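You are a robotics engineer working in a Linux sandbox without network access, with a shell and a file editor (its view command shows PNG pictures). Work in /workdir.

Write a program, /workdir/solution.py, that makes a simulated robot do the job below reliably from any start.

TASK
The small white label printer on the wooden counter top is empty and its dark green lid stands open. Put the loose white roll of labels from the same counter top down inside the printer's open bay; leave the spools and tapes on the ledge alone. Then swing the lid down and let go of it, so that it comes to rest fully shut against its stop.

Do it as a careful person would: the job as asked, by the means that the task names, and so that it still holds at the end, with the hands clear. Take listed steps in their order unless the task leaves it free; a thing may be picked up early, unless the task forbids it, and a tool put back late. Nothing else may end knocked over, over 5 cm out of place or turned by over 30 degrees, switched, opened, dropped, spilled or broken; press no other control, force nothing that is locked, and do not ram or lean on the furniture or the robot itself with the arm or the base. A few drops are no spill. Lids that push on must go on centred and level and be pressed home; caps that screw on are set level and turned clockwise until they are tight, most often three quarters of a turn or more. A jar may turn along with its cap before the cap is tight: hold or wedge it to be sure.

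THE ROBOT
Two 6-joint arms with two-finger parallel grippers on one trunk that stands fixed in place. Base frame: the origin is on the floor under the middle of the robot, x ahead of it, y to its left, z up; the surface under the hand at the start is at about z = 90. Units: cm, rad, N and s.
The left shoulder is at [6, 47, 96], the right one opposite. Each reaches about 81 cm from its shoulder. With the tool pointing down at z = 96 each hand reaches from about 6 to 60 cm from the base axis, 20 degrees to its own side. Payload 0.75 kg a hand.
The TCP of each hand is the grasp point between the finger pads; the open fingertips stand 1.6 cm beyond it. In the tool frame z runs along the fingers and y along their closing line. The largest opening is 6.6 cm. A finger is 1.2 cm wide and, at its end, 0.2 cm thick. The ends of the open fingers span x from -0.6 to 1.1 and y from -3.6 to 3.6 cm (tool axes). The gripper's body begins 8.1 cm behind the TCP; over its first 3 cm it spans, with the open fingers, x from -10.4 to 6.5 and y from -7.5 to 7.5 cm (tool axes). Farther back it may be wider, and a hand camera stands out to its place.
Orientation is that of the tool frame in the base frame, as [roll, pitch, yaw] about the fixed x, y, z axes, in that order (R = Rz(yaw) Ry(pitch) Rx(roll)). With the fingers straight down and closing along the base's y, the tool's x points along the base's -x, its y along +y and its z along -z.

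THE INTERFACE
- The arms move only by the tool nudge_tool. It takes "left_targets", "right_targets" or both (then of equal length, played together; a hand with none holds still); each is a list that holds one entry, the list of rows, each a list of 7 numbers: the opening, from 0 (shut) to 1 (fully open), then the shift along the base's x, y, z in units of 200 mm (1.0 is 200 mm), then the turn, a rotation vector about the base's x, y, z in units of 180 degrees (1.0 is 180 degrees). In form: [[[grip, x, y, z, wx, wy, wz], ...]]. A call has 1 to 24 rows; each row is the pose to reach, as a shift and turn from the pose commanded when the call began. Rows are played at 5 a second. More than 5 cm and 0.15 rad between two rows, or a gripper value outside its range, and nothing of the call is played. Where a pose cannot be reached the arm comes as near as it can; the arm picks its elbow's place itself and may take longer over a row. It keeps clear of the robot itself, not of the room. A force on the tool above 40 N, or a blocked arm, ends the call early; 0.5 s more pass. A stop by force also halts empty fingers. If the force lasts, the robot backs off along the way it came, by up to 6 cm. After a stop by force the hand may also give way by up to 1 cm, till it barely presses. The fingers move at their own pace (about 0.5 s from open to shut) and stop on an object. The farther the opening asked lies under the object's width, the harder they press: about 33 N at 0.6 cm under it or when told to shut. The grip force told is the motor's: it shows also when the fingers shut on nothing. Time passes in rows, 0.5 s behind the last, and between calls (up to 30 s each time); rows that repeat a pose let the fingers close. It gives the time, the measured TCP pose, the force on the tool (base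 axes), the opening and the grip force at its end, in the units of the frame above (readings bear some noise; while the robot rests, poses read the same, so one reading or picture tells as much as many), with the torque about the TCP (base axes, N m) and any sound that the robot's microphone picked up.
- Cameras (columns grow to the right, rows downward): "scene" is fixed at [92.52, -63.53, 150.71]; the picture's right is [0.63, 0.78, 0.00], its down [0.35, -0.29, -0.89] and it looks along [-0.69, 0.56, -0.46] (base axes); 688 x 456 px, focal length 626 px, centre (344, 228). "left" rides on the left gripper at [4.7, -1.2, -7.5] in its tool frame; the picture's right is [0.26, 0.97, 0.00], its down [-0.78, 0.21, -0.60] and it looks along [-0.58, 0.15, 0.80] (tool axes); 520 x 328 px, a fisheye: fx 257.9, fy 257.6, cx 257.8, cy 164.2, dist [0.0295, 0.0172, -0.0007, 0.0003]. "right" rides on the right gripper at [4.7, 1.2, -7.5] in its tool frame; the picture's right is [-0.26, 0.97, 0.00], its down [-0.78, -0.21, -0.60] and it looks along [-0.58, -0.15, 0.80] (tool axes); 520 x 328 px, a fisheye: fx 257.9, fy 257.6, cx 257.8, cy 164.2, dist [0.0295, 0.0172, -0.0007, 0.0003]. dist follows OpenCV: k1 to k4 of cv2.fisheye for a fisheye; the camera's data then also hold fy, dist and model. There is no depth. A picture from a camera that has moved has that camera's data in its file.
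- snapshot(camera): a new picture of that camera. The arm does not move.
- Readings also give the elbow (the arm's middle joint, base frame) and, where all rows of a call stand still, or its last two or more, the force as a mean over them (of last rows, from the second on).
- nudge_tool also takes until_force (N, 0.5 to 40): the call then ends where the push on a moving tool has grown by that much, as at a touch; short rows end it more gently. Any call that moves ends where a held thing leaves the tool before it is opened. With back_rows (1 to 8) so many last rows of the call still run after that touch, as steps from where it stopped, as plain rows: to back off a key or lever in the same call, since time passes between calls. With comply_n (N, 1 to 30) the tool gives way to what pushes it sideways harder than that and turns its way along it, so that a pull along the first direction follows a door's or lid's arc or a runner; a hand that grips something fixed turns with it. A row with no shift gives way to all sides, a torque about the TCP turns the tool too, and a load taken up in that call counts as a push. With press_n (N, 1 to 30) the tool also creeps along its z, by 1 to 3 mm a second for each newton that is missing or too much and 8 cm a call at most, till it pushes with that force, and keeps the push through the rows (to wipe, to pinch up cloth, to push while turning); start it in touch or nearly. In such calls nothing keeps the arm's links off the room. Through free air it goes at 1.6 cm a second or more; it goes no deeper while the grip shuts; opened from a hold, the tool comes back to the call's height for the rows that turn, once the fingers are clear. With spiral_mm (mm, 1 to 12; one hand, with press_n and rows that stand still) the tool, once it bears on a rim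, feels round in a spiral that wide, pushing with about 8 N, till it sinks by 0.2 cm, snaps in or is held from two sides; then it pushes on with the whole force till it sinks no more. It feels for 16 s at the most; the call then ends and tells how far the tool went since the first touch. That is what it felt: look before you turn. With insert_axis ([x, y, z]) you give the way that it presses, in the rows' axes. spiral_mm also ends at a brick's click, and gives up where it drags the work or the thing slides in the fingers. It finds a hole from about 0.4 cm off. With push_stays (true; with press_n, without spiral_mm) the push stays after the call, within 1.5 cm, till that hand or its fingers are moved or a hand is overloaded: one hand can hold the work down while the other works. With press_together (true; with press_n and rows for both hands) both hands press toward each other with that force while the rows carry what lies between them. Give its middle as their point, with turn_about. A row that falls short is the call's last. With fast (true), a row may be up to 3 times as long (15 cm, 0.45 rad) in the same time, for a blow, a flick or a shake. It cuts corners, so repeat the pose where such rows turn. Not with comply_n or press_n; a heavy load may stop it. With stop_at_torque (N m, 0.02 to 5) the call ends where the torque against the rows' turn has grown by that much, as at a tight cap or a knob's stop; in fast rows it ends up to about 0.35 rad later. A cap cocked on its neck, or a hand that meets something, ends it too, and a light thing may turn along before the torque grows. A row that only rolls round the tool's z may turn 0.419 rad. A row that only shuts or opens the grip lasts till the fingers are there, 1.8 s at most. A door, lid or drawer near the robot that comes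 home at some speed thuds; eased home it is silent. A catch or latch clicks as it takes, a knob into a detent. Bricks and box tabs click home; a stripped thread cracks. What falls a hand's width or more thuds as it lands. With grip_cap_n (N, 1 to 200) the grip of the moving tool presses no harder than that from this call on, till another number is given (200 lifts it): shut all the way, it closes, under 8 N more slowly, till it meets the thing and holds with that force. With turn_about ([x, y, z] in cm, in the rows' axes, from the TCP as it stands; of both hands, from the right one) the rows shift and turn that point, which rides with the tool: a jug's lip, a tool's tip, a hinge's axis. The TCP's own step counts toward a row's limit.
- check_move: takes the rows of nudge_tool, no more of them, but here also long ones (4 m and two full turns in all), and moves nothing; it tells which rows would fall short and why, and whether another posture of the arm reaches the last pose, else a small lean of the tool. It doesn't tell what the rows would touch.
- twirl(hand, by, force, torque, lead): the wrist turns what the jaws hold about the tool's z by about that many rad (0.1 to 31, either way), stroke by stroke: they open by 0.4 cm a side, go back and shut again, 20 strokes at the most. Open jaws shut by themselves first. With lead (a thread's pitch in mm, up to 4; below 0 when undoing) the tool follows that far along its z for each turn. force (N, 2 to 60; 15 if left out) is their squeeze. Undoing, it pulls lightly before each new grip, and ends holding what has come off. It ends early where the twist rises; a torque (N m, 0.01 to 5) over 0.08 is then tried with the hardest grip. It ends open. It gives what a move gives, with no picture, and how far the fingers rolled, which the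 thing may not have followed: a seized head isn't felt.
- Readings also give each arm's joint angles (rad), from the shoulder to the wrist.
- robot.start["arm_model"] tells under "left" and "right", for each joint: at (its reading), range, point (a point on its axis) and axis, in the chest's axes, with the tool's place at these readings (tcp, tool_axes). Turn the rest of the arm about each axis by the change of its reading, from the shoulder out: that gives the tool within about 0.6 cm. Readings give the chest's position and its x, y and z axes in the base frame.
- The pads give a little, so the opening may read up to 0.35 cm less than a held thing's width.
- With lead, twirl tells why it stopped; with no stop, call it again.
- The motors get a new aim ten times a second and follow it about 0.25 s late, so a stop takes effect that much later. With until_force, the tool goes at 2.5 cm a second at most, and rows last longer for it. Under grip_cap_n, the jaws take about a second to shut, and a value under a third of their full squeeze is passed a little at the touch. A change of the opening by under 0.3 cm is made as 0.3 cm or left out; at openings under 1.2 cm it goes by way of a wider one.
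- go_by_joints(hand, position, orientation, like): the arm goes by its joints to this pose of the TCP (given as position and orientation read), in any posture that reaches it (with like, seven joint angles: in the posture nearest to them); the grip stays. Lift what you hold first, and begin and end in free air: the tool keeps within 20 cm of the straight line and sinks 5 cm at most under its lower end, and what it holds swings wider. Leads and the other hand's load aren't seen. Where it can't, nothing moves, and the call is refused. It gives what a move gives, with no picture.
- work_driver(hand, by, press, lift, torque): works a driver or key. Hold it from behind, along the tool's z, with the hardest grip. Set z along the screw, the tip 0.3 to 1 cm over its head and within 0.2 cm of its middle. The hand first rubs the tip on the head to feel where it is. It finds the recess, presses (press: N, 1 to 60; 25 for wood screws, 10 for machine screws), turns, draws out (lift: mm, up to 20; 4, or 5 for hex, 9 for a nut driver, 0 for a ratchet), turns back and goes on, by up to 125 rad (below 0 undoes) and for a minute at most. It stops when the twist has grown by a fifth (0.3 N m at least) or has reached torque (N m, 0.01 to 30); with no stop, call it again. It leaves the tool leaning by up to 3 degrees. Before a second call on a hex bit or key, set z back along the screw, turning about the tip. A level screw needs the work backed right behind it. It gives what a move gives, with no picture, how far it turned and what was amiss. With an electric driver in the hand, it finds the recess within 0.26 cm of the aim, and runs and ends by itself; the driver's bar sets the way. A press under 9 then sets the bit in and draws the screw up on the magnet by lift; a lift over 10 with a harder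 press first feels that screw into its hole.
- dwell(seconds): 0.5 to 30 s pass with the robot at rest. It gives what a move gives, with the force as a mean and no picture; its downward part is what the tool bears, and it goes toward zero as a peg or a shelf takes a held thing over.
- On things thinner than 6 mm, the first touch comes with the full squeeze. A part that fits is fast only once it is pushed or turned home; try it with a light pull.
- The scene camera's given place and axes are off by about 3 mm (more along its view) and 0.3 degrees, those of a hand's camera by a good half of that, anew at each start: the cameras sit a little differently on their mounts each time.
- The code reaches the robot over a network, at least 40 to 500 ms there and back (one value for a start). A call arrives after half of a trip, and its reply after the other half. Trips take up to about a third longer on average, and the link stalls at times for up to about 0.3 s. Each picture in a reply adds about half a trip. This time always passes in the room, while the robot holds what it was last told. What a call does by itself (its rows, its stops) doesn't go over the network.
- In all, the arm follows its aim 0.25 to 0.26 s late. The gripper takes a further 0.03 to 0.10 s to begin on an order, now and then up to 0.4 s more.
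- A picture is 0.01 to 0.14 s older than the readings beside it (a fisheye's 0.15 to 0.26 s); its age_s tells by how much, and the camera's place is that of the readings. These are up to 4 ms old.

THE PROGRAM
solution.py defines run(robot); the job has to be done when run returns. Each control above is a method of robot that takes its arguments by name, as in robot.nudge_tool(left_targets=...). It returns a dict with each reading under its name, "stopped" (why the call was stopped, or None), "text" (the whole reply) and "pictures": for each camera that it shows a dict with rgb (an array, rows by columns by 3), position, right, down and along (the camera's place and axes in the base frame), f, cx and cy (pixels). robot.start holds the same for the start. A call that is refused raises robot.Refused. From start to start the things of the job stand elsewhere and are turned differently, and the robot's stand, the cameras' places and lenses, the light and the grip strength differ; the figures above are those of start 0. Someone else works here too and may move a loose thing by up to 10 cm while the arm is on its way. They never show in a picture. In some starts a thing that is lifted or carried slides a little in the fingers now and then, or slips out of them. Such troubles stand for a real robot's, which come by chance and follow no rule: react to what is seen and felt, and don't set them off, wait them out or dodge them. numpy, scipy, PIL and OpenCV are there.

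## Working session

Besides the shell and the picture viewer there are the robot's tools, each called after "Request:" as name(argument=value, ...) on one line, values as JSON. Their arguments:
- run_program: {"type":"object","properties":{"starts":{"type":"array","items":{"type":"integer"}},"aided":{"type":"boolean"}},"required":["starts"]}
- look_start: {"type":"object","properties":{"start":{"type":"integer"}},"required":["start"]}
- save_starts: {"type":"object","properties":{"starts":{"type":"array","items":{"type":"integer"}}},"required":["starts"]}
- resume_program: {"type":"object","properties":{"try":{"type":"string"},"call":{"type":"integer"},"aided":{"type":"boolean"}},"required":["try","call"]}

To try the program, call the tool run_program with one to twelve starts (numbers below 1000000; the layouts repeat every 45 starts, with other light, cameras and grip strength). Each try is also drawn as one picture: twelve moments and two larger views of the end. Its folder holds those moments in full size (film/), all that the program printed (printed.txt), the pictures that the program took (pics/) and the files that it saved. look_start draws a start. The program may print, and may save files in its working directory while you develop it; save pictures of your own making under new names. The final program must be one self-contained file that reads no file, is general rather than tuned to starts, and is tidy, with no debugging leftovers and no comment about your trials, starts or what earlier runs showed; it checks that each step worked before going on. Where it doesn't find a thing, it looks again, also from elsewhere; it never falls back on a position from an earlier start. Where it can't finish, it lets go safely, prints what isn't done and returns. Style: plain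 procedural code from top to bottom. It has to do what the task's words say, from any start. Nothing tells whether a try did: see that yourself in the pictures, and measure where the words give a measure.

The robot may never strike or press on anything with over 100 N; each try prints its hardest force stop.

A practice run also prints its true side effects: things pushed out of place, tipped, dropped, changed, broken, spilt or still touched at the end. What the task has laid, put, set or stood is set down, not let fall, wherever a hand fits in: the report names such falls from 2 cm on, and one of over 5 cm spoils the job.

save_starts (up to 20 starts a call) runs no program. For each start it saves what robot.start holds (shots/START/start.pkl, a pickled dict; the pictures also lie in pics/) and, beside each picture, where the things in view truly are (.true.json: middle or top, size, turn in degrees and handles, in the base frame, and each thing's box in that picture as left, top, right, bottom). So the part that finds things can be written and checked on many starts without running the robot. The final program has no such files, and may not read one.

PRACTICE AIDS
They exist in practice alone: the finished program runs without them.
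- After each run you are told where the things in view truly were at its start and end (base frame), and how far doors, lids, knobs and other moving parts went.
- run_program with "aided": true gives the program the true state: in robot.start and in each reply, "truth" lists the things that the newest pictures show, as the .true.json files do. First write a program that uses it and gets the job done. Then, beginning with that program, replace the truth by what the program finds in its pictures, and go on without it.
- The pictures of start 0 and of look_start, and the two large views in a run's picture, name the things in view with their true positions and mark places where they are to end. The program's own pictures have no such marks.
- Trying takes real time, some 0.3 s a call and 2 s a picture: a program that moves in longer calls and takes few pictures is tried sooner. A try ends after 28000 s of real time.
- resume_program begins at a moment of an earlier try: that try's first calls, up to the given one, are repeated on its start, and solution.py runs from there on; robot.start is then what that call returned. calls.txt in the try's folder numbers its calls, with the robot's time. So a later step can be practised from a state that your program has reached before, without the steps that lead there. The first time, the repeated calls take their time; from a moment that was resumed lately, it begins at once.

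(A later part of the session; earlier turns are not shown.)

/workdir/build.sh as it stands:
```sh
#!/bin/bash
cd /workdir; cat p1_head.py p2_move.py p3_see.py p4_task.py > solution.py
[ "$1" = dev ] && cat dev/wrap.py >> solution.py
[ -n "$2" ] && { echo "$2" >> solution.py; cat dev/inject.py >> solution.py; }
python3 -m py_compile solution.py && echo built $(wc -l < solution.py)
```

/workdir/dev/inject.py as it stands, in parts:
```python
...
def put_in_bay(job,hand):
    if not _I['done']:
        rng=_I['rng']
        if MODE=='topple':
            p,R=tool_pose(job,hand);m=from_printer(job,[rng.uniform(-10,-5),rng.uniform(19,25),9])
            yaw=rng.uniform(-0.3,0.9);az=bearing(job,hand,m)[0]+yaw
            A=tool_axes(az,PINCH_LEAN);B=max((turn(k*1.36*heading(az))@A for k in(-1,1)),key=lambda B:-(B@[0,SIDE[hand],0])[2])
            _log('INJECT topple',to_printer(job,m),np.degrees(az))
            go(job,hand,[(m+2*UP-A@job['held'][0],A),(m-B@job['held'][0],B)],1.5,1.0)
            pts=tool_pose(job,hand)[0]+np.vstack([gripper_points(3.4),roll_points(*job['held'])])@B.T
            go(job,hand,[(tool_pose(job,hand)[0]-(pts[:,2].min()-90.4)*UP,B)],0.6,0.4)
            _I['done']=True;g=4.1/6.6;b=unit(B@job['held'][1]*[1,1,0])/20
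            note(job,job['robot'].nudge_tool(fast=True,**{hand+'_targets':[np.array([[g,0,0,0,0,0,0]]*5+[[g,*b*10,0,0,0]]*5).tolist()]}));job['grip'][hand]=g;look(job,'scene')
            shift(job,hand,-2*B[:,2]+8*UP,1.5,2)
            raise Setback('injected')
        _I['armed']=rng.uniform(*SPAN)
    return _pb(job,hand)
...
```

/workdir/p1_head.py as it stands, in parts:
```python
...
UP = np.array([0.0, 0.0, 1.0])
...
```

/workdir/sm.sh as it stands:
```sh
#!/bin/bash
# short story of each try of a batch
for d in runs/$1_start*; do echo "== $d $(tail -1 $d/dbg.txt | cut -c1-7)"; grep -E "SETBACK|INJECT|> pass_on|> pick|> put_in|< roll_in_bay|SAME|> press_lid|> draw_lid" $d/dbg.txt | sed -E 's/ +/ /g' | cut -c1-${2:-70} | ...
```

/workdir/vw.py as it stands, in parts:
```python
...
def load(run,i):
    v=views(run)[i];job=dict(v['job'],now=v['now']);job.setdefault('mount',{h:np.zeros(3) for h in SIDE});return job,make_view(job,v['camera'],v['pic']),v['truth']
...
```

```bash
cd /workdir && for d in runs/019_start*; do echo == $d; grep -A22 INJECT $d/dbg.txt | cut -c1-150 | grep -E "look|gl |INJ|seek|!!"; done; ./sm.sh 019 100; ls runs/019_start20/pics | head -30
```

```text
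== runs/019_start19
  30.3  INJECT topple [-8.73 20.59  9.  ] -0.8185414359353427
  34.9  gl l [-8.51 22.86 13.2 ] miss [ 0.02 -0.31  1.51] lean 78 d 29.6 F 6 w 2.41 
  36.1  gl l [-8.62 23.26 11.54] miss [-0.1   0.09 -0.15] lean 79 d 29.5 F 6 w 2.41 
  38.5  gl l [-8.58 23.3   7.39] miss [0.04 0.04 0.2 ] lean 78 d 28.6 F 6 w 2.41 
  41.4  look 8 scene T roll [37.8, 30.2, 93.7] 81 -154.0 lid 97.9 [54.4, 2.0, 99.3]
  43.5  gl l [-8.85 35.18 14.95] miss [ 0.49  0.37 -0.86] lean 79 d 31.4 F 9 w 4.12 
  45.0  gl l [-8.75 35.19 18.05] miss [0.1  0.02 0.05] lean 79 d 32.8 F 10 w 4.12 
  48.2   gl l [-8.04  5.36 19.33] miss [-0.16  0.17  0.33] lean 19 d 56.3 F 28 w 4.12 
  50.9   look 9 left T roll [37.7, 29.5, 92.7] 0 -110.0 lid 97.9 [54.4, 2.0, 99.3]
  50.9   seek_roll None
  50.9   look 10 scene T roll [37.7, 29.5, 92.7] 0 -110.0 lid 97.9 [54.4, 2.0, 99.3]
  50.9   seek_roll ([37.88 29.19 92.75], [0.02 0.04 1.  ])
  55.5   look 11 left T roll [37.7, 29.5, 92.7] 0 -110.0 lid 97.9 [54.4, 2.0, 99.3]
== runs/019_start20
  50.7  INJECT topple [-7.09 24.37  9.  ] -29.08132176663874
  56.0  gl l [-5.72 26.22 13.51] miss [-0.03 -0.12  1.7 ] lean 78 d 45.2 F 5 w 2.53 
  57.3  gl l [-5.94 26.3  11.5 ] miss [-0.26 -0.05 -0.31] lean 79 d 45.2 F 18 w 2.53 
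  59.6  gl l [-5.8  26.38  7.88] miss [0.14 0.09 0.55] lean 79 d 45.1 F 6 w 2.53 
  64.1  look 12 scene T roll [50.2, 34.2, 93.8] 86 -32.0 lid 97.9 [59.4, 2.0, 99.3]
  66.5  gl l [-0.54 36.98 13.09] miss [ 0.44  0.12 -2.07] lean 79 d 51.9 F 10 w 4.14 
  67.8  gl l [-0.83 36.9  15.47] miss [0.15 0.04 0.31] lean 79 d 52.1 F 10 w 4.14 
  69.1  gl l [-0.64 36.94 18.  ] miss [ 0.19  0.04 -0.  ] lean 79 d 52.9 F 9 w 4.14 
  72.4   gl l [-8.37  5.2  20.8 ] miss [-0.49  0.01  1.8 ] lean 23 d 59.0 F 35 w 4.14 
  73.5   gl l [-7.81  4.66 17.58] miss [ 0.08 -0.52 -1.42] lean 22 d 58.1 F 31 w 4.14 
  74.7   gl l [-7.75  5.04 18.5 ] miss [ 0.14 -0.14 -0.5 ] lean 23 d 58.0 F 37 w 4.14 
  77.3   look 13 left T roll [50.4, 35.5, 92.7] 0 -90.0 lid 97.9 [59.4, 2.0, 99.3]
  77.3   seek_roll None
  77.3   look 14 scene T roll [50.4, 35.5, 92.7] 0 -90.0 lid 97.9 [59.4, 2.0, 99.3]
  77.3   seek_roll None
  84.6   gl l [-20.66  26.78  27.73] miss [0.41 0.04 1.73] lean 2 d 52.4 F 18 w 6.6 
  87.1   look 15 left T roll [50.4, 35.5, 92.7] 0 -90.0 lid 97.9 [59.4, 2.0, 99.3]
== runs/019_start19  176.8 
 7.4 > pick left ([42.87 28.36 92.71], [0.02 0.03 1. ])| 30.3 INJECT topple [-8.73 20.59 9. ] -0.8185414359353427| 55.5 > pick left ([37.88 29.19 92.75], [0.02 0.04 1. ])| 78.0 > put_in_bay left| 117.0 < roll_in_bay ([48.66 2.47 94.27], [-0. 0. 1.])| 121.0 > draw_lid_down left| 139.7 > press_lid left|
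== runs/019_start20  228.9 
 8.0 > pick left ([43.51 26.04 92.81], [0. 0.02 1. ])| 17.1 SETBACK the roll is not where it was| 25.1 > pick left ([42.27 18.72 92.7 ], [0.01 0.02 1. ])| 50.7 INJECT topple [-7.09 24.37 9. ] -29.08132176663874| 100.1 > pick left ([50.16 36.08 93.2 ], [-0.03 -0.01 1. ])| 126.0 > put_in_bay left| 163.6 < roll_in_bay ([53.09 2.73 94.25], [0. 0. 1.])| 168.0 > draw_lid_down left| 191.5 > press_lid left|
000_left.json
000_left.png
000_right.json
000_right.png
000_scene.json
000_scene.png
001_scene.json
001_scene.png
002_scene.json
002_scene.png
007_left.json
007_left.png
011_left.json
011_left.png
015_left.json
015_left.png
018_scene.json
018_scene.png
023_left.json
023_left.png
026_left.json
026_left.png
031_left.json
031_left.png
036_left.json
036_left.png
042_left.json
042_left.png
048_left.json
048_left.png
```

```bash
cd /workdir && python3 - <<'E'
s=open('dev/inject.py').read()
s=s.replace("g=4.1/6.6;b=","g=6.5/6.6;b=")
s=s.replace("-90.4)*UP,B)],0.6,0.4)","-90.25)*UP,B)],0.6,0.25)")
s=s.replace("[[g,0,0,0,0,0,0]]*5+[[g,*b*10,0,0,0]]*5","[[g,0,0,0,0,0,0]]*5+[[g,*b*6,0,0,0]]*5")
open('dev/inject.py','w').write(s)
E
./build.sh dev "MODE='topple';SEED=0"
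```

```text
built 1217
```

Request:
run_program(starts=[19,20], aided=true)

```text
start 19: the program ran to its end; ended at 178 s after 123 calls; force stops 0; side effects: new labels tipped; picture: runs/020_start19/film.png
truly, at the start (base frame, cm): label roll middle [42.7, 28.6, 92.7], turned -140.0 degrees; label roll bay top [48.2, 2.0, 91.3], turned -90.0 degrees; label printer lid middle [55.0, 2.0, 105.4], turned to 97.9 degrees (shut 0.0, open 100.0); expired card middle [36.0, -44.0, 90.0], turned -78.0 degrees; impulse sealer power switch middle [45.5, -57.0, 92.5], slid to -0.0 (shut 0.0, open 1.4); sealer arm middle [61.3, -59.0, 105.3], turned to -0.0 degrees (shut 0.0, open 24.0); scale on button middle [55.0, 32.8, 93.1], slid to -0.0 (shut 0.0, open 0.2); card sleeve middle [42.8, -74.0, 90.1], turned -87.0 degrees; impulse sealer middle [62.0, -59.0, 95.5], turned -90.0 degrees; tape lever middle [72.0, -38.3, 107.0], turned to -0.0 degrees (shut 0.0, open 65.0); scale tare button middle [55.0, 19.2, 93.1], slid to -0.0 (shut 0.0, open 0.2)
truly, at the end (base frame, cm): label roll bay top [48.3, 2.0, 91.3], turned -89.0 degrees; label printer lid middle [48.2, 2.0, 99.0], turned to -0.0 degrees (shut 0.0, open 100.0); expired card middle [36.0, -44.0, 90.0], turned -78.0 degrees; impulse sealer power switch middle [45.5, -57.0, 92.5], slid to -0.0 (shut 0.0, open 1.4); sealer arm middle [61.3, -59.0, 105.3], turned to -0.0 degrees (shut 0.0, open 24.0); scale on button middle [55.0, 32.8, 93.1], slid to -0.0 (shut 0.0, open 0.2); card sleeve middle [42.8, -74.0, 90.1], turned -87.0 degrees; impulse sealer middle [62.0, -59.0, 95.5], turned -90.0 degrees; tape lever middle [72.0, -38.3, 107.0], turned to -0.0 degrees (shut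 0.0, open 65.0)
truly, parts that move: label printer lid turns from 0 (shut) to 100 (open) degrees: 97.9 at the start, -0 to 97.9 on the way, -0 at the end; impulse sealer power switch slides from 0 (shut) to 14 (open) mm: -0 at the start, -0 to -0 on the way, -0 at the end; sealer arm turns from 0 (shut) to 24 (open) degrees: -0 at the start, -0 to -0 on the way, -0 at the end; scale on button slides from 0 (shut) to 2 (open) mm: -0 at the start, -0 to -0 on the way, -0 at the end; tape lever turns from 0 (shut) to 65 (open) degrees: -0 at the start, -0 to -0 on the way, -0 at the end; scale tare button slides from 0 (shut) to 2 (open) mm: -0 at the start, -0 to -0 on the way, -0 at the end; label button slides from 0 (shut) to 2 (open) mm: -0 at the start, -0 to -0 on the way, -0 at the end; top card drawer slides from 0 (shut) to 390 (open) mm: 0 at the start, 0 to 0 on the way, 0 at the end
Trying again: injected
Done: the roll is in the bay and the lid is shut.

start 20: the program ran to its end; ended at 251 s after 165 calls; force stops 0; side effects: new labels tipped; picture: runs/020_start20/film.png
truly, at the start (base frame, cm): label roll middle [43.1, 25.8, 92.7], turned -79.0 degrees; label printer lid middle [60.0, 2.0, 105.4], turned to 97.9 degrees (shut 0.0, open 100.0); expired card middle [41.0, -44.0, 90.0], turned -78.0 degrees; impulse sealer power switch middle [50.5, -57.0, 92.5], slid to -0.0 (shut 0.0, open 1.4); sealer arm middle [66.3, -59.0, 105.3], turned to -0.0 degrees (shut 0.0, open 24.0); scale on button middle [60.0, 32.8, 93.1], slid to -0.0 (shut 0.0, open 0.2); card sleeve middle [47.8, -74.0, 90.1], turned -87.0 degrees
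truly, at the end (base frame, cm): label printer lid middle [52.1, 3.4, 99.0], turned to -0.0 degrees (shut 0.0, open 100.0); expired card middle [41.0, -44.0, 90.0], turned -78.0 degrees; impulse sealer power switch middle [50.5, -57.0, 92.5], slid to -0.0 (shut 0.0, open 1.4); sealer arm middle [66.3, -59.0, 105.3], turned to -0.0 degrees (shut 0.0, open 24.0); card sleeve middle [47.8, -74.0, 90.1], turned -87.0 degrees; scale on button middle [60.0, 32.8, 93.1], slid to -0.0 (shut 0.0, open 0.2)
truly, parts that move: label printer lid turns from 0 (shut) to 100 (open) degrees: 97.9 at the start, -0 to 98 on the way, -0 at the end; impulse sealer power switch slides from 0 (shut) to 14 (open) mm: -0 at the start, -0 to -0 on the way, -0 at the end; sealer arm turns from 0 (shut) to 24 (open) degrees: -0 at the start, -0 to -0 on the way, -0 at the end; scale on button slides from 0 (shut) to 2 (open) mm: -0 at the start, -0 to -0 on the way, -0 at the end; label button slides from 0 (shut) to 2 (open) mm: -0 at the start, -0 to -0 on the way, -0 at the end; scale tare button slides from 0 (shut) to 2 (open) mm: -0 at the start, -0 to -0 on the way, -0 at the end; top card drawer slides from 0 (shut) to 390 (open) mm: 0 at the start, 0 to 0 on the way, 0 at the end; scale pan slides from 0 (shut) to 13 (open) mm: 0.1 at the start, 0.1 to 0.1 on the way, 0.1 at the end
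Trying again: injected
Trying again: the roll is not where it was
Trying again: the roll is not where it was
Done: the roll is in the bay and the lid is shut.
```

```bash
cd /workdir && for d in runs/020_start*; do echo == $d; sed -n '/INJECT/,/shut_lid/p' $d/dbg.txt | sed -E 's/ +/ /g; s/ lid 97.9//' | cut -c1-140 | grep -vE "mount|register|inspect_pr|< find_r|< roll_in"; done
```

```text
== runs/020_start19
 29.2 INJECT topple [-8.73 20.59 9. ] -0.8185414359353427
 34.1 gl l [-8.25 22.85 13.59] miss [ 0.28 -0.23 1.91] lean 78 d 29.9 F 6 w 2.39 
 35.3 gl l [-8.51 23.01 11.67] miss [ 0.01 -0.08 -0.01] lean 79 d 29.7 F 6 w 2.39 
 37.7 gl l [-8.5 23.16 7.02] miss [ 0.01 0.15 -0.02] lean 78 d 28.7 F 7 w 2.39 
 40.5 look 8 scene T roll [37.6, 21.1, 93.3] 90 176.0 [54.4, 2.0, 99.3]
 42.7 gl l [-9.07 30.84 14.51] miss [-0.15 -0.16 -0.88] lean 79 d 30.3 F 11 w 6.48 
 44.1 gl l [-8.93 31. 17.82] miss [ 0.13 0.17 -0.18] lean 79 d 31.8 F 9 w 6.48 
 47.4 gl l [-7.98 5.1 19.59] miss [-0.1 -0.09 0.59] lean 19 d 56.7 F 28 w 6.48 
 49.7 look 9 left T roll [37.6, 21.1, 93.3] 90 176.0 [54.4, 2.0, 99.3]
 49.7 > roll_in_bay {}
 49.7 seek_roll None
 49.7 > find_roll
 49.7 look 10 scene T roll [37.6, 21.1, 93.3] 90 176.0 [54.4, 2.0, 99.3]
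 49.7 seek_roll ([38.18 21.38 93.64], [ 0.06 1. -0.03])
 58.3 look 11 left T roll [37.6, 21.1, 93.3] 90 176.0 [54.4, 2.0, 99.3]
 58.3 > pick left ([38.18 21.38 93.64], [ 0.06 1. -0.03])
 60.9 gl l [-15.18 20.17 19.52] miss [0.26 0.23 1.23] lean 11 d 47.1 F 17 w 6.48 
 61.9 gl l [-15.63 20.23 18.26] miss [-0.19 0.29 -0.03] lean 10 d 46.3 F 18 w 6.48 
 63.0 look 12 left T roll [37.6, 21.1, 93.3] 90 176.0 [54.4, 2.0, 99.3]
 63.0 seek_roll ([38.32 20.85 92.56], [ 0.05 1. -0. ])
 66.6 gl l [-11.51 19.17 12.35] miss [-0.22 0.1 1.05] lean 11 d 44.9 F 7 w 6.48 
 68.7 look 13 left T roll [37.6, 21.1, 93.3] 90 176.0 [54.4, 2.0, 99.3]
 68.7 seek_roll ([38.23 21. 92.83], [ 0.04 1. -0.01])
 70.4 gl l [-11. 19.11 9.18] miss [-0.03 -0.07 -0.03] lean 10 d 43.9 F 8 w 6.48 
 71.5 look 14 left T roll [37.6, 21.1, 93.3] 90 176.0 [54.4, 2.0, 99.3]
 71.5 seek_roll ([38.16 21.04 92.88], [ 0.04 1. -0.01])
 75.1 gl l [-10.23 19.13 4.88] miss [ 0.01 -0.04 0.15] lean 10 d 42.3 F 7 w 6.48 
 79.0 look 15 left T roll [37.6, 21.1, 93.3] 90 176.0 [54.4, 2.0, 99.3]
 79.0 held [0.41 2.72 1.14] [0.01 1. 0.01] SAME centre [-10.31 19.19 2.88] tilt 90 true-est [-0.49 -0.09 0.42] w 5.21
 80.9 gl l [-10.36 19.48 4.69] miss [-0.25 0.27 -1.37] lean 9 d 42.6 F 12 w 5.21 
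 82.4 gl l [-10.14 19.27 5.45] miss [-0.02 0.06 -0.61] lean 9 d 42.9 F 9 w 5.21 
 84.7 look 16 left T roll [37.7, 21.1, 95.3] 90 176.0 [54.4, 2.0, 99.3]
 84.7 held [0.41 2.72 1.14] [0.01 1. 0.01] SAME centre [-10.32 19.12 4.95] tilt 90 true-est [-0.38 -0.02 0.35] w 5.21
 84.7 > put_in_bay left
 88.4 gl l [-8.28 14.45 17.31] miss [ 0.32 -0.07 0.93] lean 11 d 52.3 F 21 w 5.21 
 92.7 gl l [-0.45 0.16 15.96] miss [-0.18 0.02 -0.39] lean 33 d 57.7 F 3 w 5.21 
 93.8 look 17 left T roll [47.9, 2.0, 104.9] 91 157.0 [54.4, 2.0, 99.3]
 93.8 held [0.41 2.72 1.14] [0.01 1. 0.01] SAME centre [-0.19 0.01 14.77] tilt 90 true-est [-0.31 -0.01 0.13] w 5.21
 95.6 gl l [-0.4 0.02 13.93] miss [-0.19 -0.1 -0.34] lean 31 d 57.7 F 27 w 5.21 
 98.4 gl l [-0.1 0.24 11.74] miss [0.04 0.16 0.36] lean 27 d 57.8 F 12 w 5.21 
 100.4 gl l [-0.13 -0.18 8.53] miss [-0.03 -0.05 -0.26] lean 24 d 57.8 F 34 w 5.21 
 101.5 look 18 left T roll [48.1, 1.8, 97.6] 91 158.0 [54.4, 2.0, 99.3]
 101.5 held [0.41 2.72 1.14] [0.01 1. 0.01] SAME centre [-0.02 -0.25 7.36] tilt 90 true-est [-0.28 0.05 0.24] w 5.21
 101.5 > set_down left -0.37 [48.77 1.62 91.3 ]
 103.3 gl l [-0.1 -0.28 7.09] miss [-0.03 0.07 -0. ] lean 23 d 57.8 F 34 w 5.21 
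 104.9 gl l [ 0. -0.33 5.98] miss [0.05 0.02 0.09] lean 22 d 57.9 F 26 w 5.21 
 104.9 > let_go left
 108.9 gl l [-0.87 0.06 8.93] miss [ 0.35 -0.1 -1.86] lean 22 d 58.1 F 35 w 6.1 
 110.5 gl l [-1.22 0.23 10.3 ] miss [ 0. 0.06 -0.49] lean 23 d 58.0 F 11 w 6.1 
 112.1 gl l [-2.61 0.55 16.19] miss [ 0.13 -0.3 0.12] lean 27 d 58.2 F 10 w 6.1 
 113.3 gl l [-2.52 0.49 18.54] miss [ 0.09 -0.06 0.54] lean 30 d 58.0 F 35 w 6.1 
 114.8 gl l [-7.81 5.19 19.56] miss [0.07 0.01 0.56] lean 21 d 56.1 F 27 w 6.1 
 117.1 look 19 left T roll [48.9, 1.4, 94.6] 90 158.0 [54.4, 2.1, 99.3]
 117.1 > roll_in_bay {}
 117.1 seek_roll ([50.14 0.96 94.02], [0.36 0.93 0.01])
 117.1 > shut_lid
== runs/020_start20
 35.0 INJECT topple [-7.09 24.37 9. ] -29.08132176663874
 39.7 gl l [-5.41 26.3 13.56] miss [ 0.34 -0.14 1.75] lean 78 d 45.3 F 5 w 2.53 
 41.0 gl l [-5.92 26.5 11.61] miss [-0.17 0.05 -0.2 ] lean 79 d 45.3 F 15 w 2.48 
 43.5 gl l [-5.8 26.56 7.6 ] miss [0.12 0.06 0.43] lean 79 d 45.0 F 5 w 2.48 
 47.9 look 8 scene T roll [47.0, 28.1, 93.3] 90 -29.0 [59.4, 2.0, 99.3]
 50.3 gl l [-2.43 33.64 13.4 ] miss [ 0.47 0.07 -1.87] lean 79 d 49.6 F 9 w 6.49 
 52.0 gl l [-2.27 33.65 17.93] miss [ 0.16 0.01 -0.07] lean 79 d 50.9 F 9 w 6.49 
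 55.3 gl l [-8.1 5.3 20.79] miss [-0.22 0.12 1.79] lean 23 d 58.9 F 35 w 6.49 
 56.5 gl l [-7.75 4.69 17.17] miss [ 0.14 -0.49 -1.83] lean 22 d 58.0 F 35 w 6.49 
 57.6 gl l [-7.86 4.99 18.5 ] miss [ 0.02 -0.19 -0.5 ] lean 23 d 57.9 F 8 w 6.49 
 60.1 look 9 left T roll [47.0, 28.1, 93.3] 90 -29.0 [59.4, 2.0, 99.3]
 60.1 > roll_in_bay {}
 60.1 seek_roll None
 60.1 > find_roll
 60.1 look 10 scene T roll [47.0, 28.1, 93.3] 90 -29.0 [59.4, 2.0, 99.3]
 60.1 seek_roll ([49.64 32.86 93.09], [0.24 0.32 0.92])
 65.3 look 11 left T roll [47.0, 28.1, 93.3] 90 -29.0 [59.4, 2.0, 99.3]
 65.3 > pick left ([49.64 32.86 93.09], [0.24 0.32 0.92])
 69.0 gl l [-5.76 34.79 18.57] miss [-0.17 0.43 1.57] lean 25 d 49.8 F 7 w 6.49 
 70.0 gl l [-5.76 34.58 17.65] miss [-0.17 0.22 0.65] lean 24 d 49.4 F 7 w 6.49 
 71.3 look 12 left T roll [47.0, 28.1, 93.3] 90 -29.0 [59.4, 2.0, 99.3]
 71.3 seek_roll ([47.68 28.87 92.93], [0.45 0.89 0.03])
 71.3 SETBACK the roll is not where it was
 75.5 gl l [-7.84 5.26 18.51] miss [ 0.04 0.08 -0.49] lean 23 d 57.8 F 34 w 6.49 
 78.0 look 13 left T roll [47.0, 28.1, 93.3] 90 -29.0 [59.4, 2.0, 99.3]
 78.0 > roll_in_bay {}
 78.0 seek_roll None
 78.0 > find_roll
 78.0 look 14 scene T roll [47.0, 28.1, 93.3] 90 -29.0 [59.4, 2.0, 99.3]
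 78.0 seek_roll ([49.65 32.85 93.09], [0.24 0.32 0.92])
 83.3 look 15 left T roll [47.0, 28.1, 93.3] 90 -29.0 [59.4, 2.0, 99.3]
 83.3 > pick left ([49.65 32.85 93.09], [0.24 0.32 0.92])
 86.9 gl l [-5.44 34.25 17.07] miss [ 0.16 -0.07 0.07] lean 24 d 49.7 F 7 w 6.49 
 88.1 look 16 left T roll [47.0, 28.1, 93.3] 90 -29.0 [59.4, 2.0, 99.3]
 88.1 seek_roll ([47.75 28.81 92.88], [0.45 0.89 0.03])
 88.1 SETBACK the roll is not where it was
 92.4 gl l [-8.07 5.37 19.17] miss [-0.19 0.18 0.17] lean 23 d 57.8 F 32 w 6.49 
 94.9 look 17 left T roll [47.0, 28.1, 93.3] 90 -29.0 [59.4, 2.0, 99.3]
 94.9 > roll_in_bay {}
 94.9 seek_roll None
 94.9 > find_roll
 94.9 look 18 scene T roll [47.0, 28.1, 93.3] 90 -29.0 [59.4, 2.0, 99.3]
 94.9 seek_roll ([49.65 32.86 93.09], [0.24 0.32 0.92])
 99.2 gl l [-20.58 26.11 25.95] miss [ 0.5 -0.63 -0.05] lean 0 d 51.7 F 21 w 6.49 
 101.7 look 19 left T roll [47.0, 28.1, 93.3] 90 -29.0 [59.4, 2.0, 99.3]
 101.7 seek_roll ([48. 28.7 92.92], [ 0.48 0.88 -0. ])
 107.5 gl l [-8.42 5.85 19.12] miss [-0.55 0.66 0.12] lean 23 d 57.4 F 29 w 6.49 
 110.0 look 20 left T roll [47.0, 28.1, 93.3] 90 -29.0 [59.4, 2.0, 99.3]
 110.0 > pick left ([48. 28.7 92.92], [ 0.48 0.88 -0. ])
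 113.2 gl l [-9.41 28.65 16.79] miss [ 0.38 -0.48 -0.78] lean 10 d 48.4 F 20 w 6.49 
 114.4 look 21 left T roll [47.0, 28.1, 93.3] 90 -29.0 [59.4, 2.0, 99.3]
 114.4 seek_roll ([47.96 28.5 92.74], [0.46 0.89 0.02])
 117.5 gl l [-6.68 27.39 12.87] miss [-0.37 0.46 1.39] lean 11 d 48.0 F 8 w 6.49 
 118.8 gl l [-6.49 27. 11.32] miss [-0.18 0.07 -0.16] lean 10 d 48.0 F 7 w 6.49 
 120.0 look 22 left T roll [47.0, 28.1, 93.3] 90 -29.0 [59.4, 2.0, 99.3]
 120.0 seek_roll ([47.47 28.58 92.75], [0.47 0.88 0.01])
 122.1 gl l [-6.28 26.77 9.53] miss [ 0.16 -0.04 0.4 ] lean 10 d 47.1 F 7 w 6.49 
 124.5 look 23 left T roll [47.0, 28.1, 93.3] 90 -29.0 [59.4, 2.0, 99.3]
 124.5 seek_roll ([47.45 28.55 92.89], [0.47 0.88 0.02])
 128.4 gl l [-5.67 26.29 4.73] miss [ 0.08 -0.11 -0.01] lean 10 d 45.7 F 8 w 6.49 
 132.4 look 24 left T roll [47.0, 28.2, 93.3] 90 -29.0 [59.4, 2.0, 99.3]
 132.4 held [0.41 2.81 1.07] [-0. 1. -0.02] SAME centre [-5.82 26.44 2.89] tilt 89 true-est [-0.58 -0.24 0.41] w 5.15
 134.5 gl l [-6.09 26.45 4.64] miss [-0.43 0.17 -1.43] lean 8 d 45.9 F 14 w 5.15 
 136.0 gl l [-5.64 26.23 5.41] miss [ 0.02 -0.05 -0.66] lean 9 d 46.4 F 12 w 5.15 
 138.5 look 25 left T roll [47.1, 28.1, 95.1] 90 -29.0 [59.4, 2.0, 99.3]
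 138.5 held [0.41 2.81 1.07] [-0. 1. -0.02] SAME centre [-5.73 26.38 4.71] tilt 89 true-est [-0.57 -0.28 0.39] w 5.15
 138.5 > put_in_bay left
 143.2 gl l [-4.53 14.45 17.86] miss [0.26 0.06 1.48] lean 12 d 57.6 F 34 w 5.15 
 144.5 gl l [-4.69 14.38 16.79] miss [ 0.1 -0.01 0.41] lean 11 d 57.4 F 11 w 5.15 
 148.0 gl l [-0.81 0.23 15.45] miss [-0.16 0.1 -0.85] lean 43 d 57.6 F 32 w 5.15 
 150.3 look 26 left T roll [53.2, 2.0, 105.3] 89 164.0 [59.4, 2.0, 99.3]
 150.3 held [0.41 2.81 1.07] [-0. 1. -0.02] SAME centre [-0.09 -0.08 15.1 ] tilt 89 true-est [-0.11 0.08 0.2 ] w 5.15
 152.3 gl l [-0.81 -0.12 14.42] miss [-0.2 -0.22 0.2 ] lean 41 d 57.8 F 26 w 5.15 
 155.3 gl l [-0.54 0.01 11.76] miss [ 0.02 -0.07 0.42] lean 38 d 57.7 F 8 w 5.15 
 157.6 gl l [-0.42 -0.19 8.2 ] miss [-0.1 0.15 -0.55] lean 35 d 57.7 F 30 w 5.15 
 159.9 look 27 left T roll [53.4, 1.7, 97.9] 89 175.0 [59.4, 2.0, 99.3]
 159.9 held [0.41 2.81 1.07] [-0. 1. -0.02] SAME centre [ 0.09 -0.36 7.63] tilt 89 true-est [-0.09 0.06 0.27] w 5.15
 159.9 > set_down left -0.37 [54.42 1.59 91.3 ]
 162.1 gl l [ 0.37 -0.73 7.64] miss [-0.1 -0.18 0.59] lean 37 d 57.9 F 9 w 5.15 
 167.5 > let_go left
 169.8 !! ["left hand out of reach, approached as far as the arm can: row 1 (row 1: the arm can't take that pose from this posture; short by
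 172.5 gl l [-0.93 0.74 6.78] miss [ 0.83 0.61 -4.21] lean 36 d 56.2 F 35 w 6.07 
 175.0 gl l [-2.18 0.03 10.36] miss [-0.41 -0.12 -0.63] lean 34 d 57.4 F 13 w 6.05 
 176.7 gl l [-4.73 0.86 15.33] miss [ 0.17 -0.34 -0.25] lean 34 d 57.5 F 9 w 6.05 
 178.0 gl l [-4.69 0.69 17.9 ] miss [ 0.04 -0.17 -0.1 ] lean 36 d 58.0 F 8 w 6.05 
 179.4 gl l [-8.01 4.98 19.82] miss [-0.13 -0.21 0.82] lean 24 d 58.2 F 9 w 6.05 
 182.2 look 28 left T roll [51.7, 2.3, 94.6] 90 157.0 [58.3, 3.7, 99.3]
 182.2 > roll_in_bay {}
 182.2 seek_roll ([53.78 0.73 94. ], [0.4 0.92 0.01])
 182.2 > shut_lid
```

```bash
cd /workdir && ./build.sh dev "MODE='slip';SEED=1;SPAN=(11,15.5)"
```

```text
built 1217
```

Request:
run_program(starts=[34,22,3,13], aided=true)

```text
start 34: the program ran to its end; ended at 298 s after 175 calls; force stops 1, the hardest at 40 N; side effects: new labels tipped; picture: runs/021_start34/film.png
truly, at the start (base frame, cm): label roll middle [44.7, 30.0, 92.7], turned 67.0 degrees; label printer lid middle [60.0, 2.0, 105.4], turned to 97.9 degrees (shut 0.0, open 100.0); expired card middle [41.0, -44.0, 90.0], turned -78.0 degrees; impulse sealer power switch middle [50.5, -57.0, 92.5], slid to -0.0 (shut 0.0, open 1.4); sealer arm middle [66.3, -59.0, 105.3], turned to -0.0 degrees (shut 0.0, open 24.0); card sleeve middle [47.8, -74.0, 90.1], turned -87.0 degrees
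truly, at the end (base frame, cm): label printer lid middle [53.3, 1.6, 99.0], turned to -0.0 degrees (shut 0.0, open 100.0); expired card middle [41.0, -44.0, 90.0], turned -78.0 degrees; impulse sealer power switch middle [50.5, -57.0, 92.5], slid to -0.0 (shut 0.0, open 1.4); sealer arm middle [66.3, -59.0, 105.3], turned to -0.0 degrees (shut 0.0, open 24.0); scale on button middle [60.0, 32.8, 93.1], slid to -0.0 (shut 0.0, open 0.2); card sleeve middle [47.8, -74.0, 90.1], turned -87.0 degrees
truly, parts that move: label printer lid turns from 0 (shut) to 100 (open) degrees: 97.9 at the start, -0 to 98.1 on the way, -0 at the end; impulse sealer power switch slides from 0 (shut) to 14 (open) mm: -0 at the start, -0 to -0 on the way, -0 at the end; sealer arm turns from 0 (shut) to 24 (open) degrees: -0 at the start, -0 to -0 on the way, -0 at the end; label button slides from 0 (shut) to 2 (open) mm: -0 at the start, -0 to -0 on the way, -0 at the end; scale tare button slides from 0 (shut) to 2 (open) mm: -0 at the start, -0 to -0 on the way, -0 at the end; top card drawer slides from 0 (shut) to 390 (open) mm: 0 at the start, 0 to 0 on the way, 0 at the end; scale pan slides from 0 (shut) to 13 (open) mm: 0.1 at the start, 0.1 to 0.1 on the way, 0.1 at the end; scale on button slides from 0 (shut) to 2 (open) mm: -0 at the start, -0 to -0 on the way, -0 at the end
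Trying again: injected slip
Trying again: the arm is held back
Done: the roll is in the bay and the lid is shut.

start 22: the program ran to its end; ended at 115 s after 76 calls; force stops 0; side effects: new labels tipped; new labels was dropped, not set down; picture: runs/021_start22/film.png
truly, at the start (base frame, cm): label roll middle [31.1, 14.6, 92.7], turned -93.0 degrees; label printer lid middle [55.0, -3.0, 105.4], turned to 97.9 degrees (shut 0.0, open 100.0); expired card middle [36.0, -49.0, 90.0], turned -78.0 degrees; impulse sealer power switch middle [45.5, -62.0, 92.5], slid to -0.0 (shut 0.0, open 1.4); sealer arm middle [61.3, -64.0, 105.3], turned to -0.0 degrees (shut 0.0, open 24.0); scale on button middle [55.0, 27.8, 93.1], slid to -0.0 (shut 0.0, open 0.2); length of twine middle [31.8, -13.9, 90.2]; impulse sealer middle [62.0, -64.0, 95.5], turned -90.0 degrees; card sleeve middle [42.8, -79.0, 90.1], turned -87.0 degrees; tape lever middle [72.0, -43.3, 107.0], turned to -0.0 degrees (shut 0.0, open 65.0); label button middle [39.8, -7.1, 98.1], slid to -0.0 (shut 0.0, open 0.2)
truly, at the end (base frame, cm): label roll middle [49.7, -4.9, 94.6], turned -103.0 degrees; label roll bay top [48.2, -3.0, 91.3], turned -89.0 degrees; label printer lid middle [48.2, -3.0, 99.0], turned to -0.0 degrees (shut 0.0, open 100.0); expired card middle [36.0, -49.0, 90.0], turned -78.0 degrees; impulse sealer power switch middle [45.5, -62.0, 92.5], slid to -0.0 (shut 0.0, open 1.4); sealer arm middle [61.3, -64.0, 105.3], turned to -0.0 degrees (shut 0.0, open 24.0); scale on button middle [55.0, 27.8, 93.1], slid to -0.0 (shut 0.0, open 0.2); length of twine middle [31.8, -13.9, 90.2]; tape lever middle [72.0, -43.3, 107.0], turned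 to -0.0 degrees (shut 0.0, open 65.0); impulse sealer middle [62.0, -64.0, 95.5], turned -90.0 degrees; card sleeve middle [42.8, -79.0, 90.1], turned -87.0 degrees
truly, parts that move: label printer lid turns from 0 (shut) to 100 (open) degrees: 97.9 at the start, -0 to 98 on the way, -0 at the end; impulse sealer power switch slides from 0 (shut) to 14 (open) mm: -0 at the start, -0 to -0 on the way, -0 at the end; sealer arm turns from 0 (shut) to 24 (open) degrees: -0 at the start, -0 to -0 on the way, -0 at the end; scale on button slides from 0 (shut) to 2 (open) mm: -0 at the start, -0 to -0 on the way, -0 at the end; tape lever turns from 0 (shut) to 65 (open) degrees: -0 at the start, -0 to -0 on the way, -0 at the end; label button slides from 0 (shut) to 2 (open) mm: -0 at the start, -0 to -0 on the way, -0 at the end; scale tare button slides from 0 (shut) to 2 (open) mm: -0 at the start, -0 to -0 on the way, -0 at the end; top card drawer slides from 0 (shut) to 390 (open) mm: 0 at the start, 0 to 0 on the way, 0 at the end
Trying again: injected slip
Done: the roll is in the bay and the lid is shut.

start 3: the program ran to its end; ended at 404 s after 250 calls; force stops 0; side effects: new labels tipped; picture: runs/021_start3/film.png
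truly, at the start (base frame, cm): label roll middle [50.0, 11.8, 92.7], turned -91.0 degrees; label printer lid middle [60.0, -3.0, 105.4], turned to 97.9 degrees (shut 0.0, open 100.0); expired card middle [41.0, -49.0, 90.0], turned -78.0 degrees; impulse sealer power switch middle [50.5, -62.0, 92.5], slid to -0.0 (shut 0.0, open 1.4); sealer arm middle [66.3, -64.0, 105.3], turned to -0.0 degrees (shut 0.0, open 24.0); length of twine middle [36.8, -13.9, 90.2]; card sleeve middle [47.8, -79.0, 90.1], turned -87.0 degrees
truly, at the end (base frame, cm): label roll middle [53.0, -3.0, 94.6], turned 18.0 degrees; label printer lid middle [52.3, -4.1, 99.0], turned to -0.0 degrees (shut 0.0, open 100.0); expired card middle [41.0, -49.0, 90.0], turned -78.0 degrees; impulse sealer power switch middle [50.5, -62.0, 92.5], slid to -0.0 (shut 0.0, open 1.4); sealer arm middle [66.3, -64.0, 105.3], turned to -0.0 degrees (shut 0.0, open 24.0); scale on button middle [60.0, 27.8, 93.1], slid to -0.0 (shut 0.0, open 0.2); length of twine middle [36.5, -14.1, 90.2]; card sleeve middle [47.8, -79.0, 90.1], turned -87.0 degrees
truly, parts that move: label printer lid turns from 0 (shut) to 100 (open) degrees: 97.9 at the start, -0 to 98.4 on the way, -0 at the end; impulse sealer power switch slides from 0 (shut) to 14 (open) mm: -0 at the start, -0 to -0 on the way, -0 at the end; sealer arm turns from 0 (shut) to 24 (open) degrees: -0 at the start, -0 to -0 on the way, -0 at the end; label button slides from 0 (shut) to 2 (open) mm: -0 at the start, -0 to -0 on the way, -0 at the end; scale tare button slides from 0 (shut) to 2 (open) mm: -0 at the start, -0 to -0 on the way, -0 at the end; top card drawer slides from 0 (shut) to 390 (open) mm: 0 at the start, 0 to 0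 on the way, 0 at the end; scale pan slides from 0 (shut) to 13 (open) mm: 0.1 at the start, 0.1 to 0.1 on the way, 0.1 at the end; second card drawer slides from 0 (shut) to 390 (open) mm: 0 at the start, 0 to 0 on the way, 0 at the end
Trying again: injected slip
Trying again: the arm is held back
Done: the roll is in the bay and the lid is shut.

start 13: the program ran to its end; ended at 470 s after 313 calls; force stops 0; side effects: none; picture: runs/021_start13/film.png
truly, at the start (base frame, cm): label roll middle [48.2, 9.8, 92.7], turned 121.0 degrees; label printer lid middle [60.0, -3.0, 105.4], turned to 97.9 degrees (shut 0.0, open 100.0); expired card middle [41.0, -49.0, 90.0], turned -78.0 degrees; impulse sealer power switch middle [50.5, -62.0, 92.5], slid to -0.0 (shut 0.0, open 1.4); sealer arm middle [66.3, -64.0, 105.3], turned to -0.0 degrees (shut 0.0, open 24.0); length of twine middle [36.8, -13.9, 90.2]; card sleeve middle [47.8, -79.0, 90.1], turned -87.0 degrees
truly, at the end (base frame, cm): label roll middle [52.9, -3.9, 94.1], turned 84.0 degrees; label roll bay top [53.2, -3.1, 91.3], turned -90.0 degrees; label printer lid middle [53.2, -3.1, 99.0], turned to -0.0 degrees (shut 0.0, open 100.0); expired card middle [41.0, -49.0, 90.0], turned -78.0 degrees; impulse sealer power switch middle [50.5, -62.0, 92.5], slid to -0.0 (shut 0.0, open 1.4); sealer arm middle [66.3, -64.0, 105.3], turned to -0.0 degrees (shut 0.0, open 24.0); scale on button middle [60.0, 27.8, 93.1], slid to -0.0 (shut 0.0, open 0.2); length of twine middle [36.8, -13.9, 90.2]; card sleeve middle [47.8, -79.0, 90.1], turned -87.0 degrees
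truly, parts that move: label printer lid turns from 0 (shut) to 100 (open) degrees: 97.9 at the start, -0 to 98.2 on the way, -0 at the end; impulse sealer power switch slides from 0 (shut) to 14 (open) mm: -0 at the start, -0 to -0 on the way, -0 at the end; sealer arm turns from 0 (shut) to 24 (open) degrees: -0 at the start, -0 to -0 on the way, -0 at the end; label button slides from 0 (shut) to 2 (open) mm: -0 at the start, -0 to -0 on the way, -0 at the end; scale tare button slides from 0 (shut) to 2 (open) mm: -0 at the start, -0 to -0 on the way, -0 at the end; top card drawer slides from 0 (shut) to 390 (open) mm: 0 at the start, 0 to 0 on the way, 0 at the end; scale pan slides from 0 (shut) to 13 (open) mm: 0.1 at the start, 0.1 to 0.1 on the way, 0.1 at the end; second card drawer slides from 0 (shut) to 390 (open) mm: 0 at the start, 0 to 0 on the way, 0 at the end
Trying again: stopped in row 6 (right hand): the held thing left the tool; the commanded pose is now the measured one
Trying again: injected slip
Done: the roll is in the bay and the lid is shut.
```

```bash
cd /workdir && cat > t9.py <<'E'
import pickle,glob,numpy as np
tot=0
for d in sorted(glob.glob('runs/0*/calls.pkl')):
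    C=pickle.load(open(d,'rb'));start=None
    for c in C:
        h=c['hand'];n=c['now'];p=np.array(n[h+'_position']);w=n[h+'_gripper_width'];g=c['rows'][-1][0]
        if start is None:
            if g==0 and w>1.5: start=(p,n['time']);path=0;last=p;rows=0;tot+=1
            continue
        path+=np.linalg.norm(p-last);last=p
        st=n['stopped'] or ''
        if 'left the tool' in st:
            r=int(st.split('row ')[1].split()[0]);print(d[5:-10],h,'path %.1f'%path,'dz %.1f'%(p[2]-start[0][2]),'dxy %.1f'%np.linalg.norm((p-start[0])[:2]),'t %.1f'%(n['time']-start[1]),'rows',rows+r);start=None
        elif g>0: start=None
        rows+=len(c['rows'])
print(tot)
E
python3 t9.py
```

```text
009_start6 left path 10.6 dz 4.2 dxy 8.3 t 11.2 rows 16
010_start11 left path 2.3 dz 2.0 dxy 0.1 t 4.6 rows 9
010_start13 right path 9.0 dz 8.7 dxy 0.2 t 13.4 rows 27
012_start16 left path 5.2 dz 5.0 dxy 0.6 t 7.7 rows 13
012_start20 left path 11.8 dz 4.9 dxy 9.4 t 10.7 rows 21
014_start32 right path 2.9 dz 2.4 dxy 0.2 t 9.1 rows 17
014_start33 left path 7.2 dz 7.1 dxy 0.4 t 8.5 rows 16
015_start47 left path 8.0 dz 3.8 dxy 5.8 t 9.6 rows 18
015_start47 right path 2.3 dz 2.2 dxy 0.2 t 6.4 rows 13
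015_start48 left path 11.5 dz 1.7 dxy 9.5 t 9.2 rows 16
015_start53 right path 12.8 dz 12.6 dxy 0.2 t 11.2 rows 24
016_start20 left path 8.4 dz 6.9 dxy 3.8 t 11.1 rows 20
016_start20 left path 2.0 dz 1.8 dxy 0.2 t 6.9 rows 12
017_start21 left path 9.9 dz 2.7 dxy 8.0 t 9.0 rows 15
021_start13 right path 7.1 dz 7.0 dxy 0.1 t 10.5 rows 19
118
```

```bash
cd /workdir && ./build.sh && (python3 -m pyflakes solution.py 2>&1 | head; awk 'length>120 {print FILENAME": "FNR": "length": "$0}' p1_head.py p2_move.py p3_see.py p4_task.py); python3 - <<'E'
import ast,re
s=open('/workdir/solution.py').read();t=ast.parse(s)
names=[n.name for n in t.body if isinstance(n,(ast.FunctionDef,ast.ClassDef))]
for n in t.body:
    if isinstance(n,ast.Assign):
        names+=[x.id for x in ast.walk(n.targets[0]) if isinstance(x,ast.Name)]
print([n for n in names if len(re.findall(r'\b'+n+r'\b',s))<2])
print([n.name for n in t.body if isinstance(n,ast.FunctionDef) and not ast.get_docstring(n)])
E
```

```text
built 1093
python3.13: No module named pyflakes
p3_see.py: 198: 126:             matches.append(np.c_[points, pixels, normals, weights, np.full(len(points), name in ("lid", "tab"))][weights > 0])
p3_see.py: 227: 122:                 scores = sum(edge_contrast(view, kind, project(view, (points + shifts) @ rotation.T + offset), normals, 4)
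p3_see.py: 276: 129:             white.append((ROLL_RADIUS * flank + np.outer(np.linspace(-0.85, 0.85, count // 12), LABEL_HALF * axis), axis, flank))
p3_see.py: 284: 127:         points, along, outward = (np.vstack([np.broadcast_to(piece[k], piece[0].shape) for piece in pieces]) for k in range(3))
p4_task.py: 95: 121:     return lean_to_reach(job, hand, middle, [tool_axes(azimuth, lean) for lean in np.radians(np.arange(10, 56))], anchor)
p4_task.py: 163: 122:         go(job, hand, [grasp_pose(job, hand, roll, azimuth, lead + gap) for gap in gaps], 0.3 * gaps[-1], 0.08 * gaps[-1])
p4_task.py: 408: 123:     job["shoulder"] = {hand: start["chest position"] + np.array(start["arm_model"][hand]["point"][1]) @ start["chest axes"]
['run']
['unit', 'turn', 'heading', 'box', 'rounded_box', 'from_printer', 'to_printer', 'read_pose', 'opening', 'pinching', 'holding', 'note', 'play', 'miss', 'set_grip', 'pixels_of', 'look', 'other', 'nearer_hand', 'go_home', 'find_printer', 'set_down', 'reaches_bay', 'load_roll', 'shut_lid', 'run']
```

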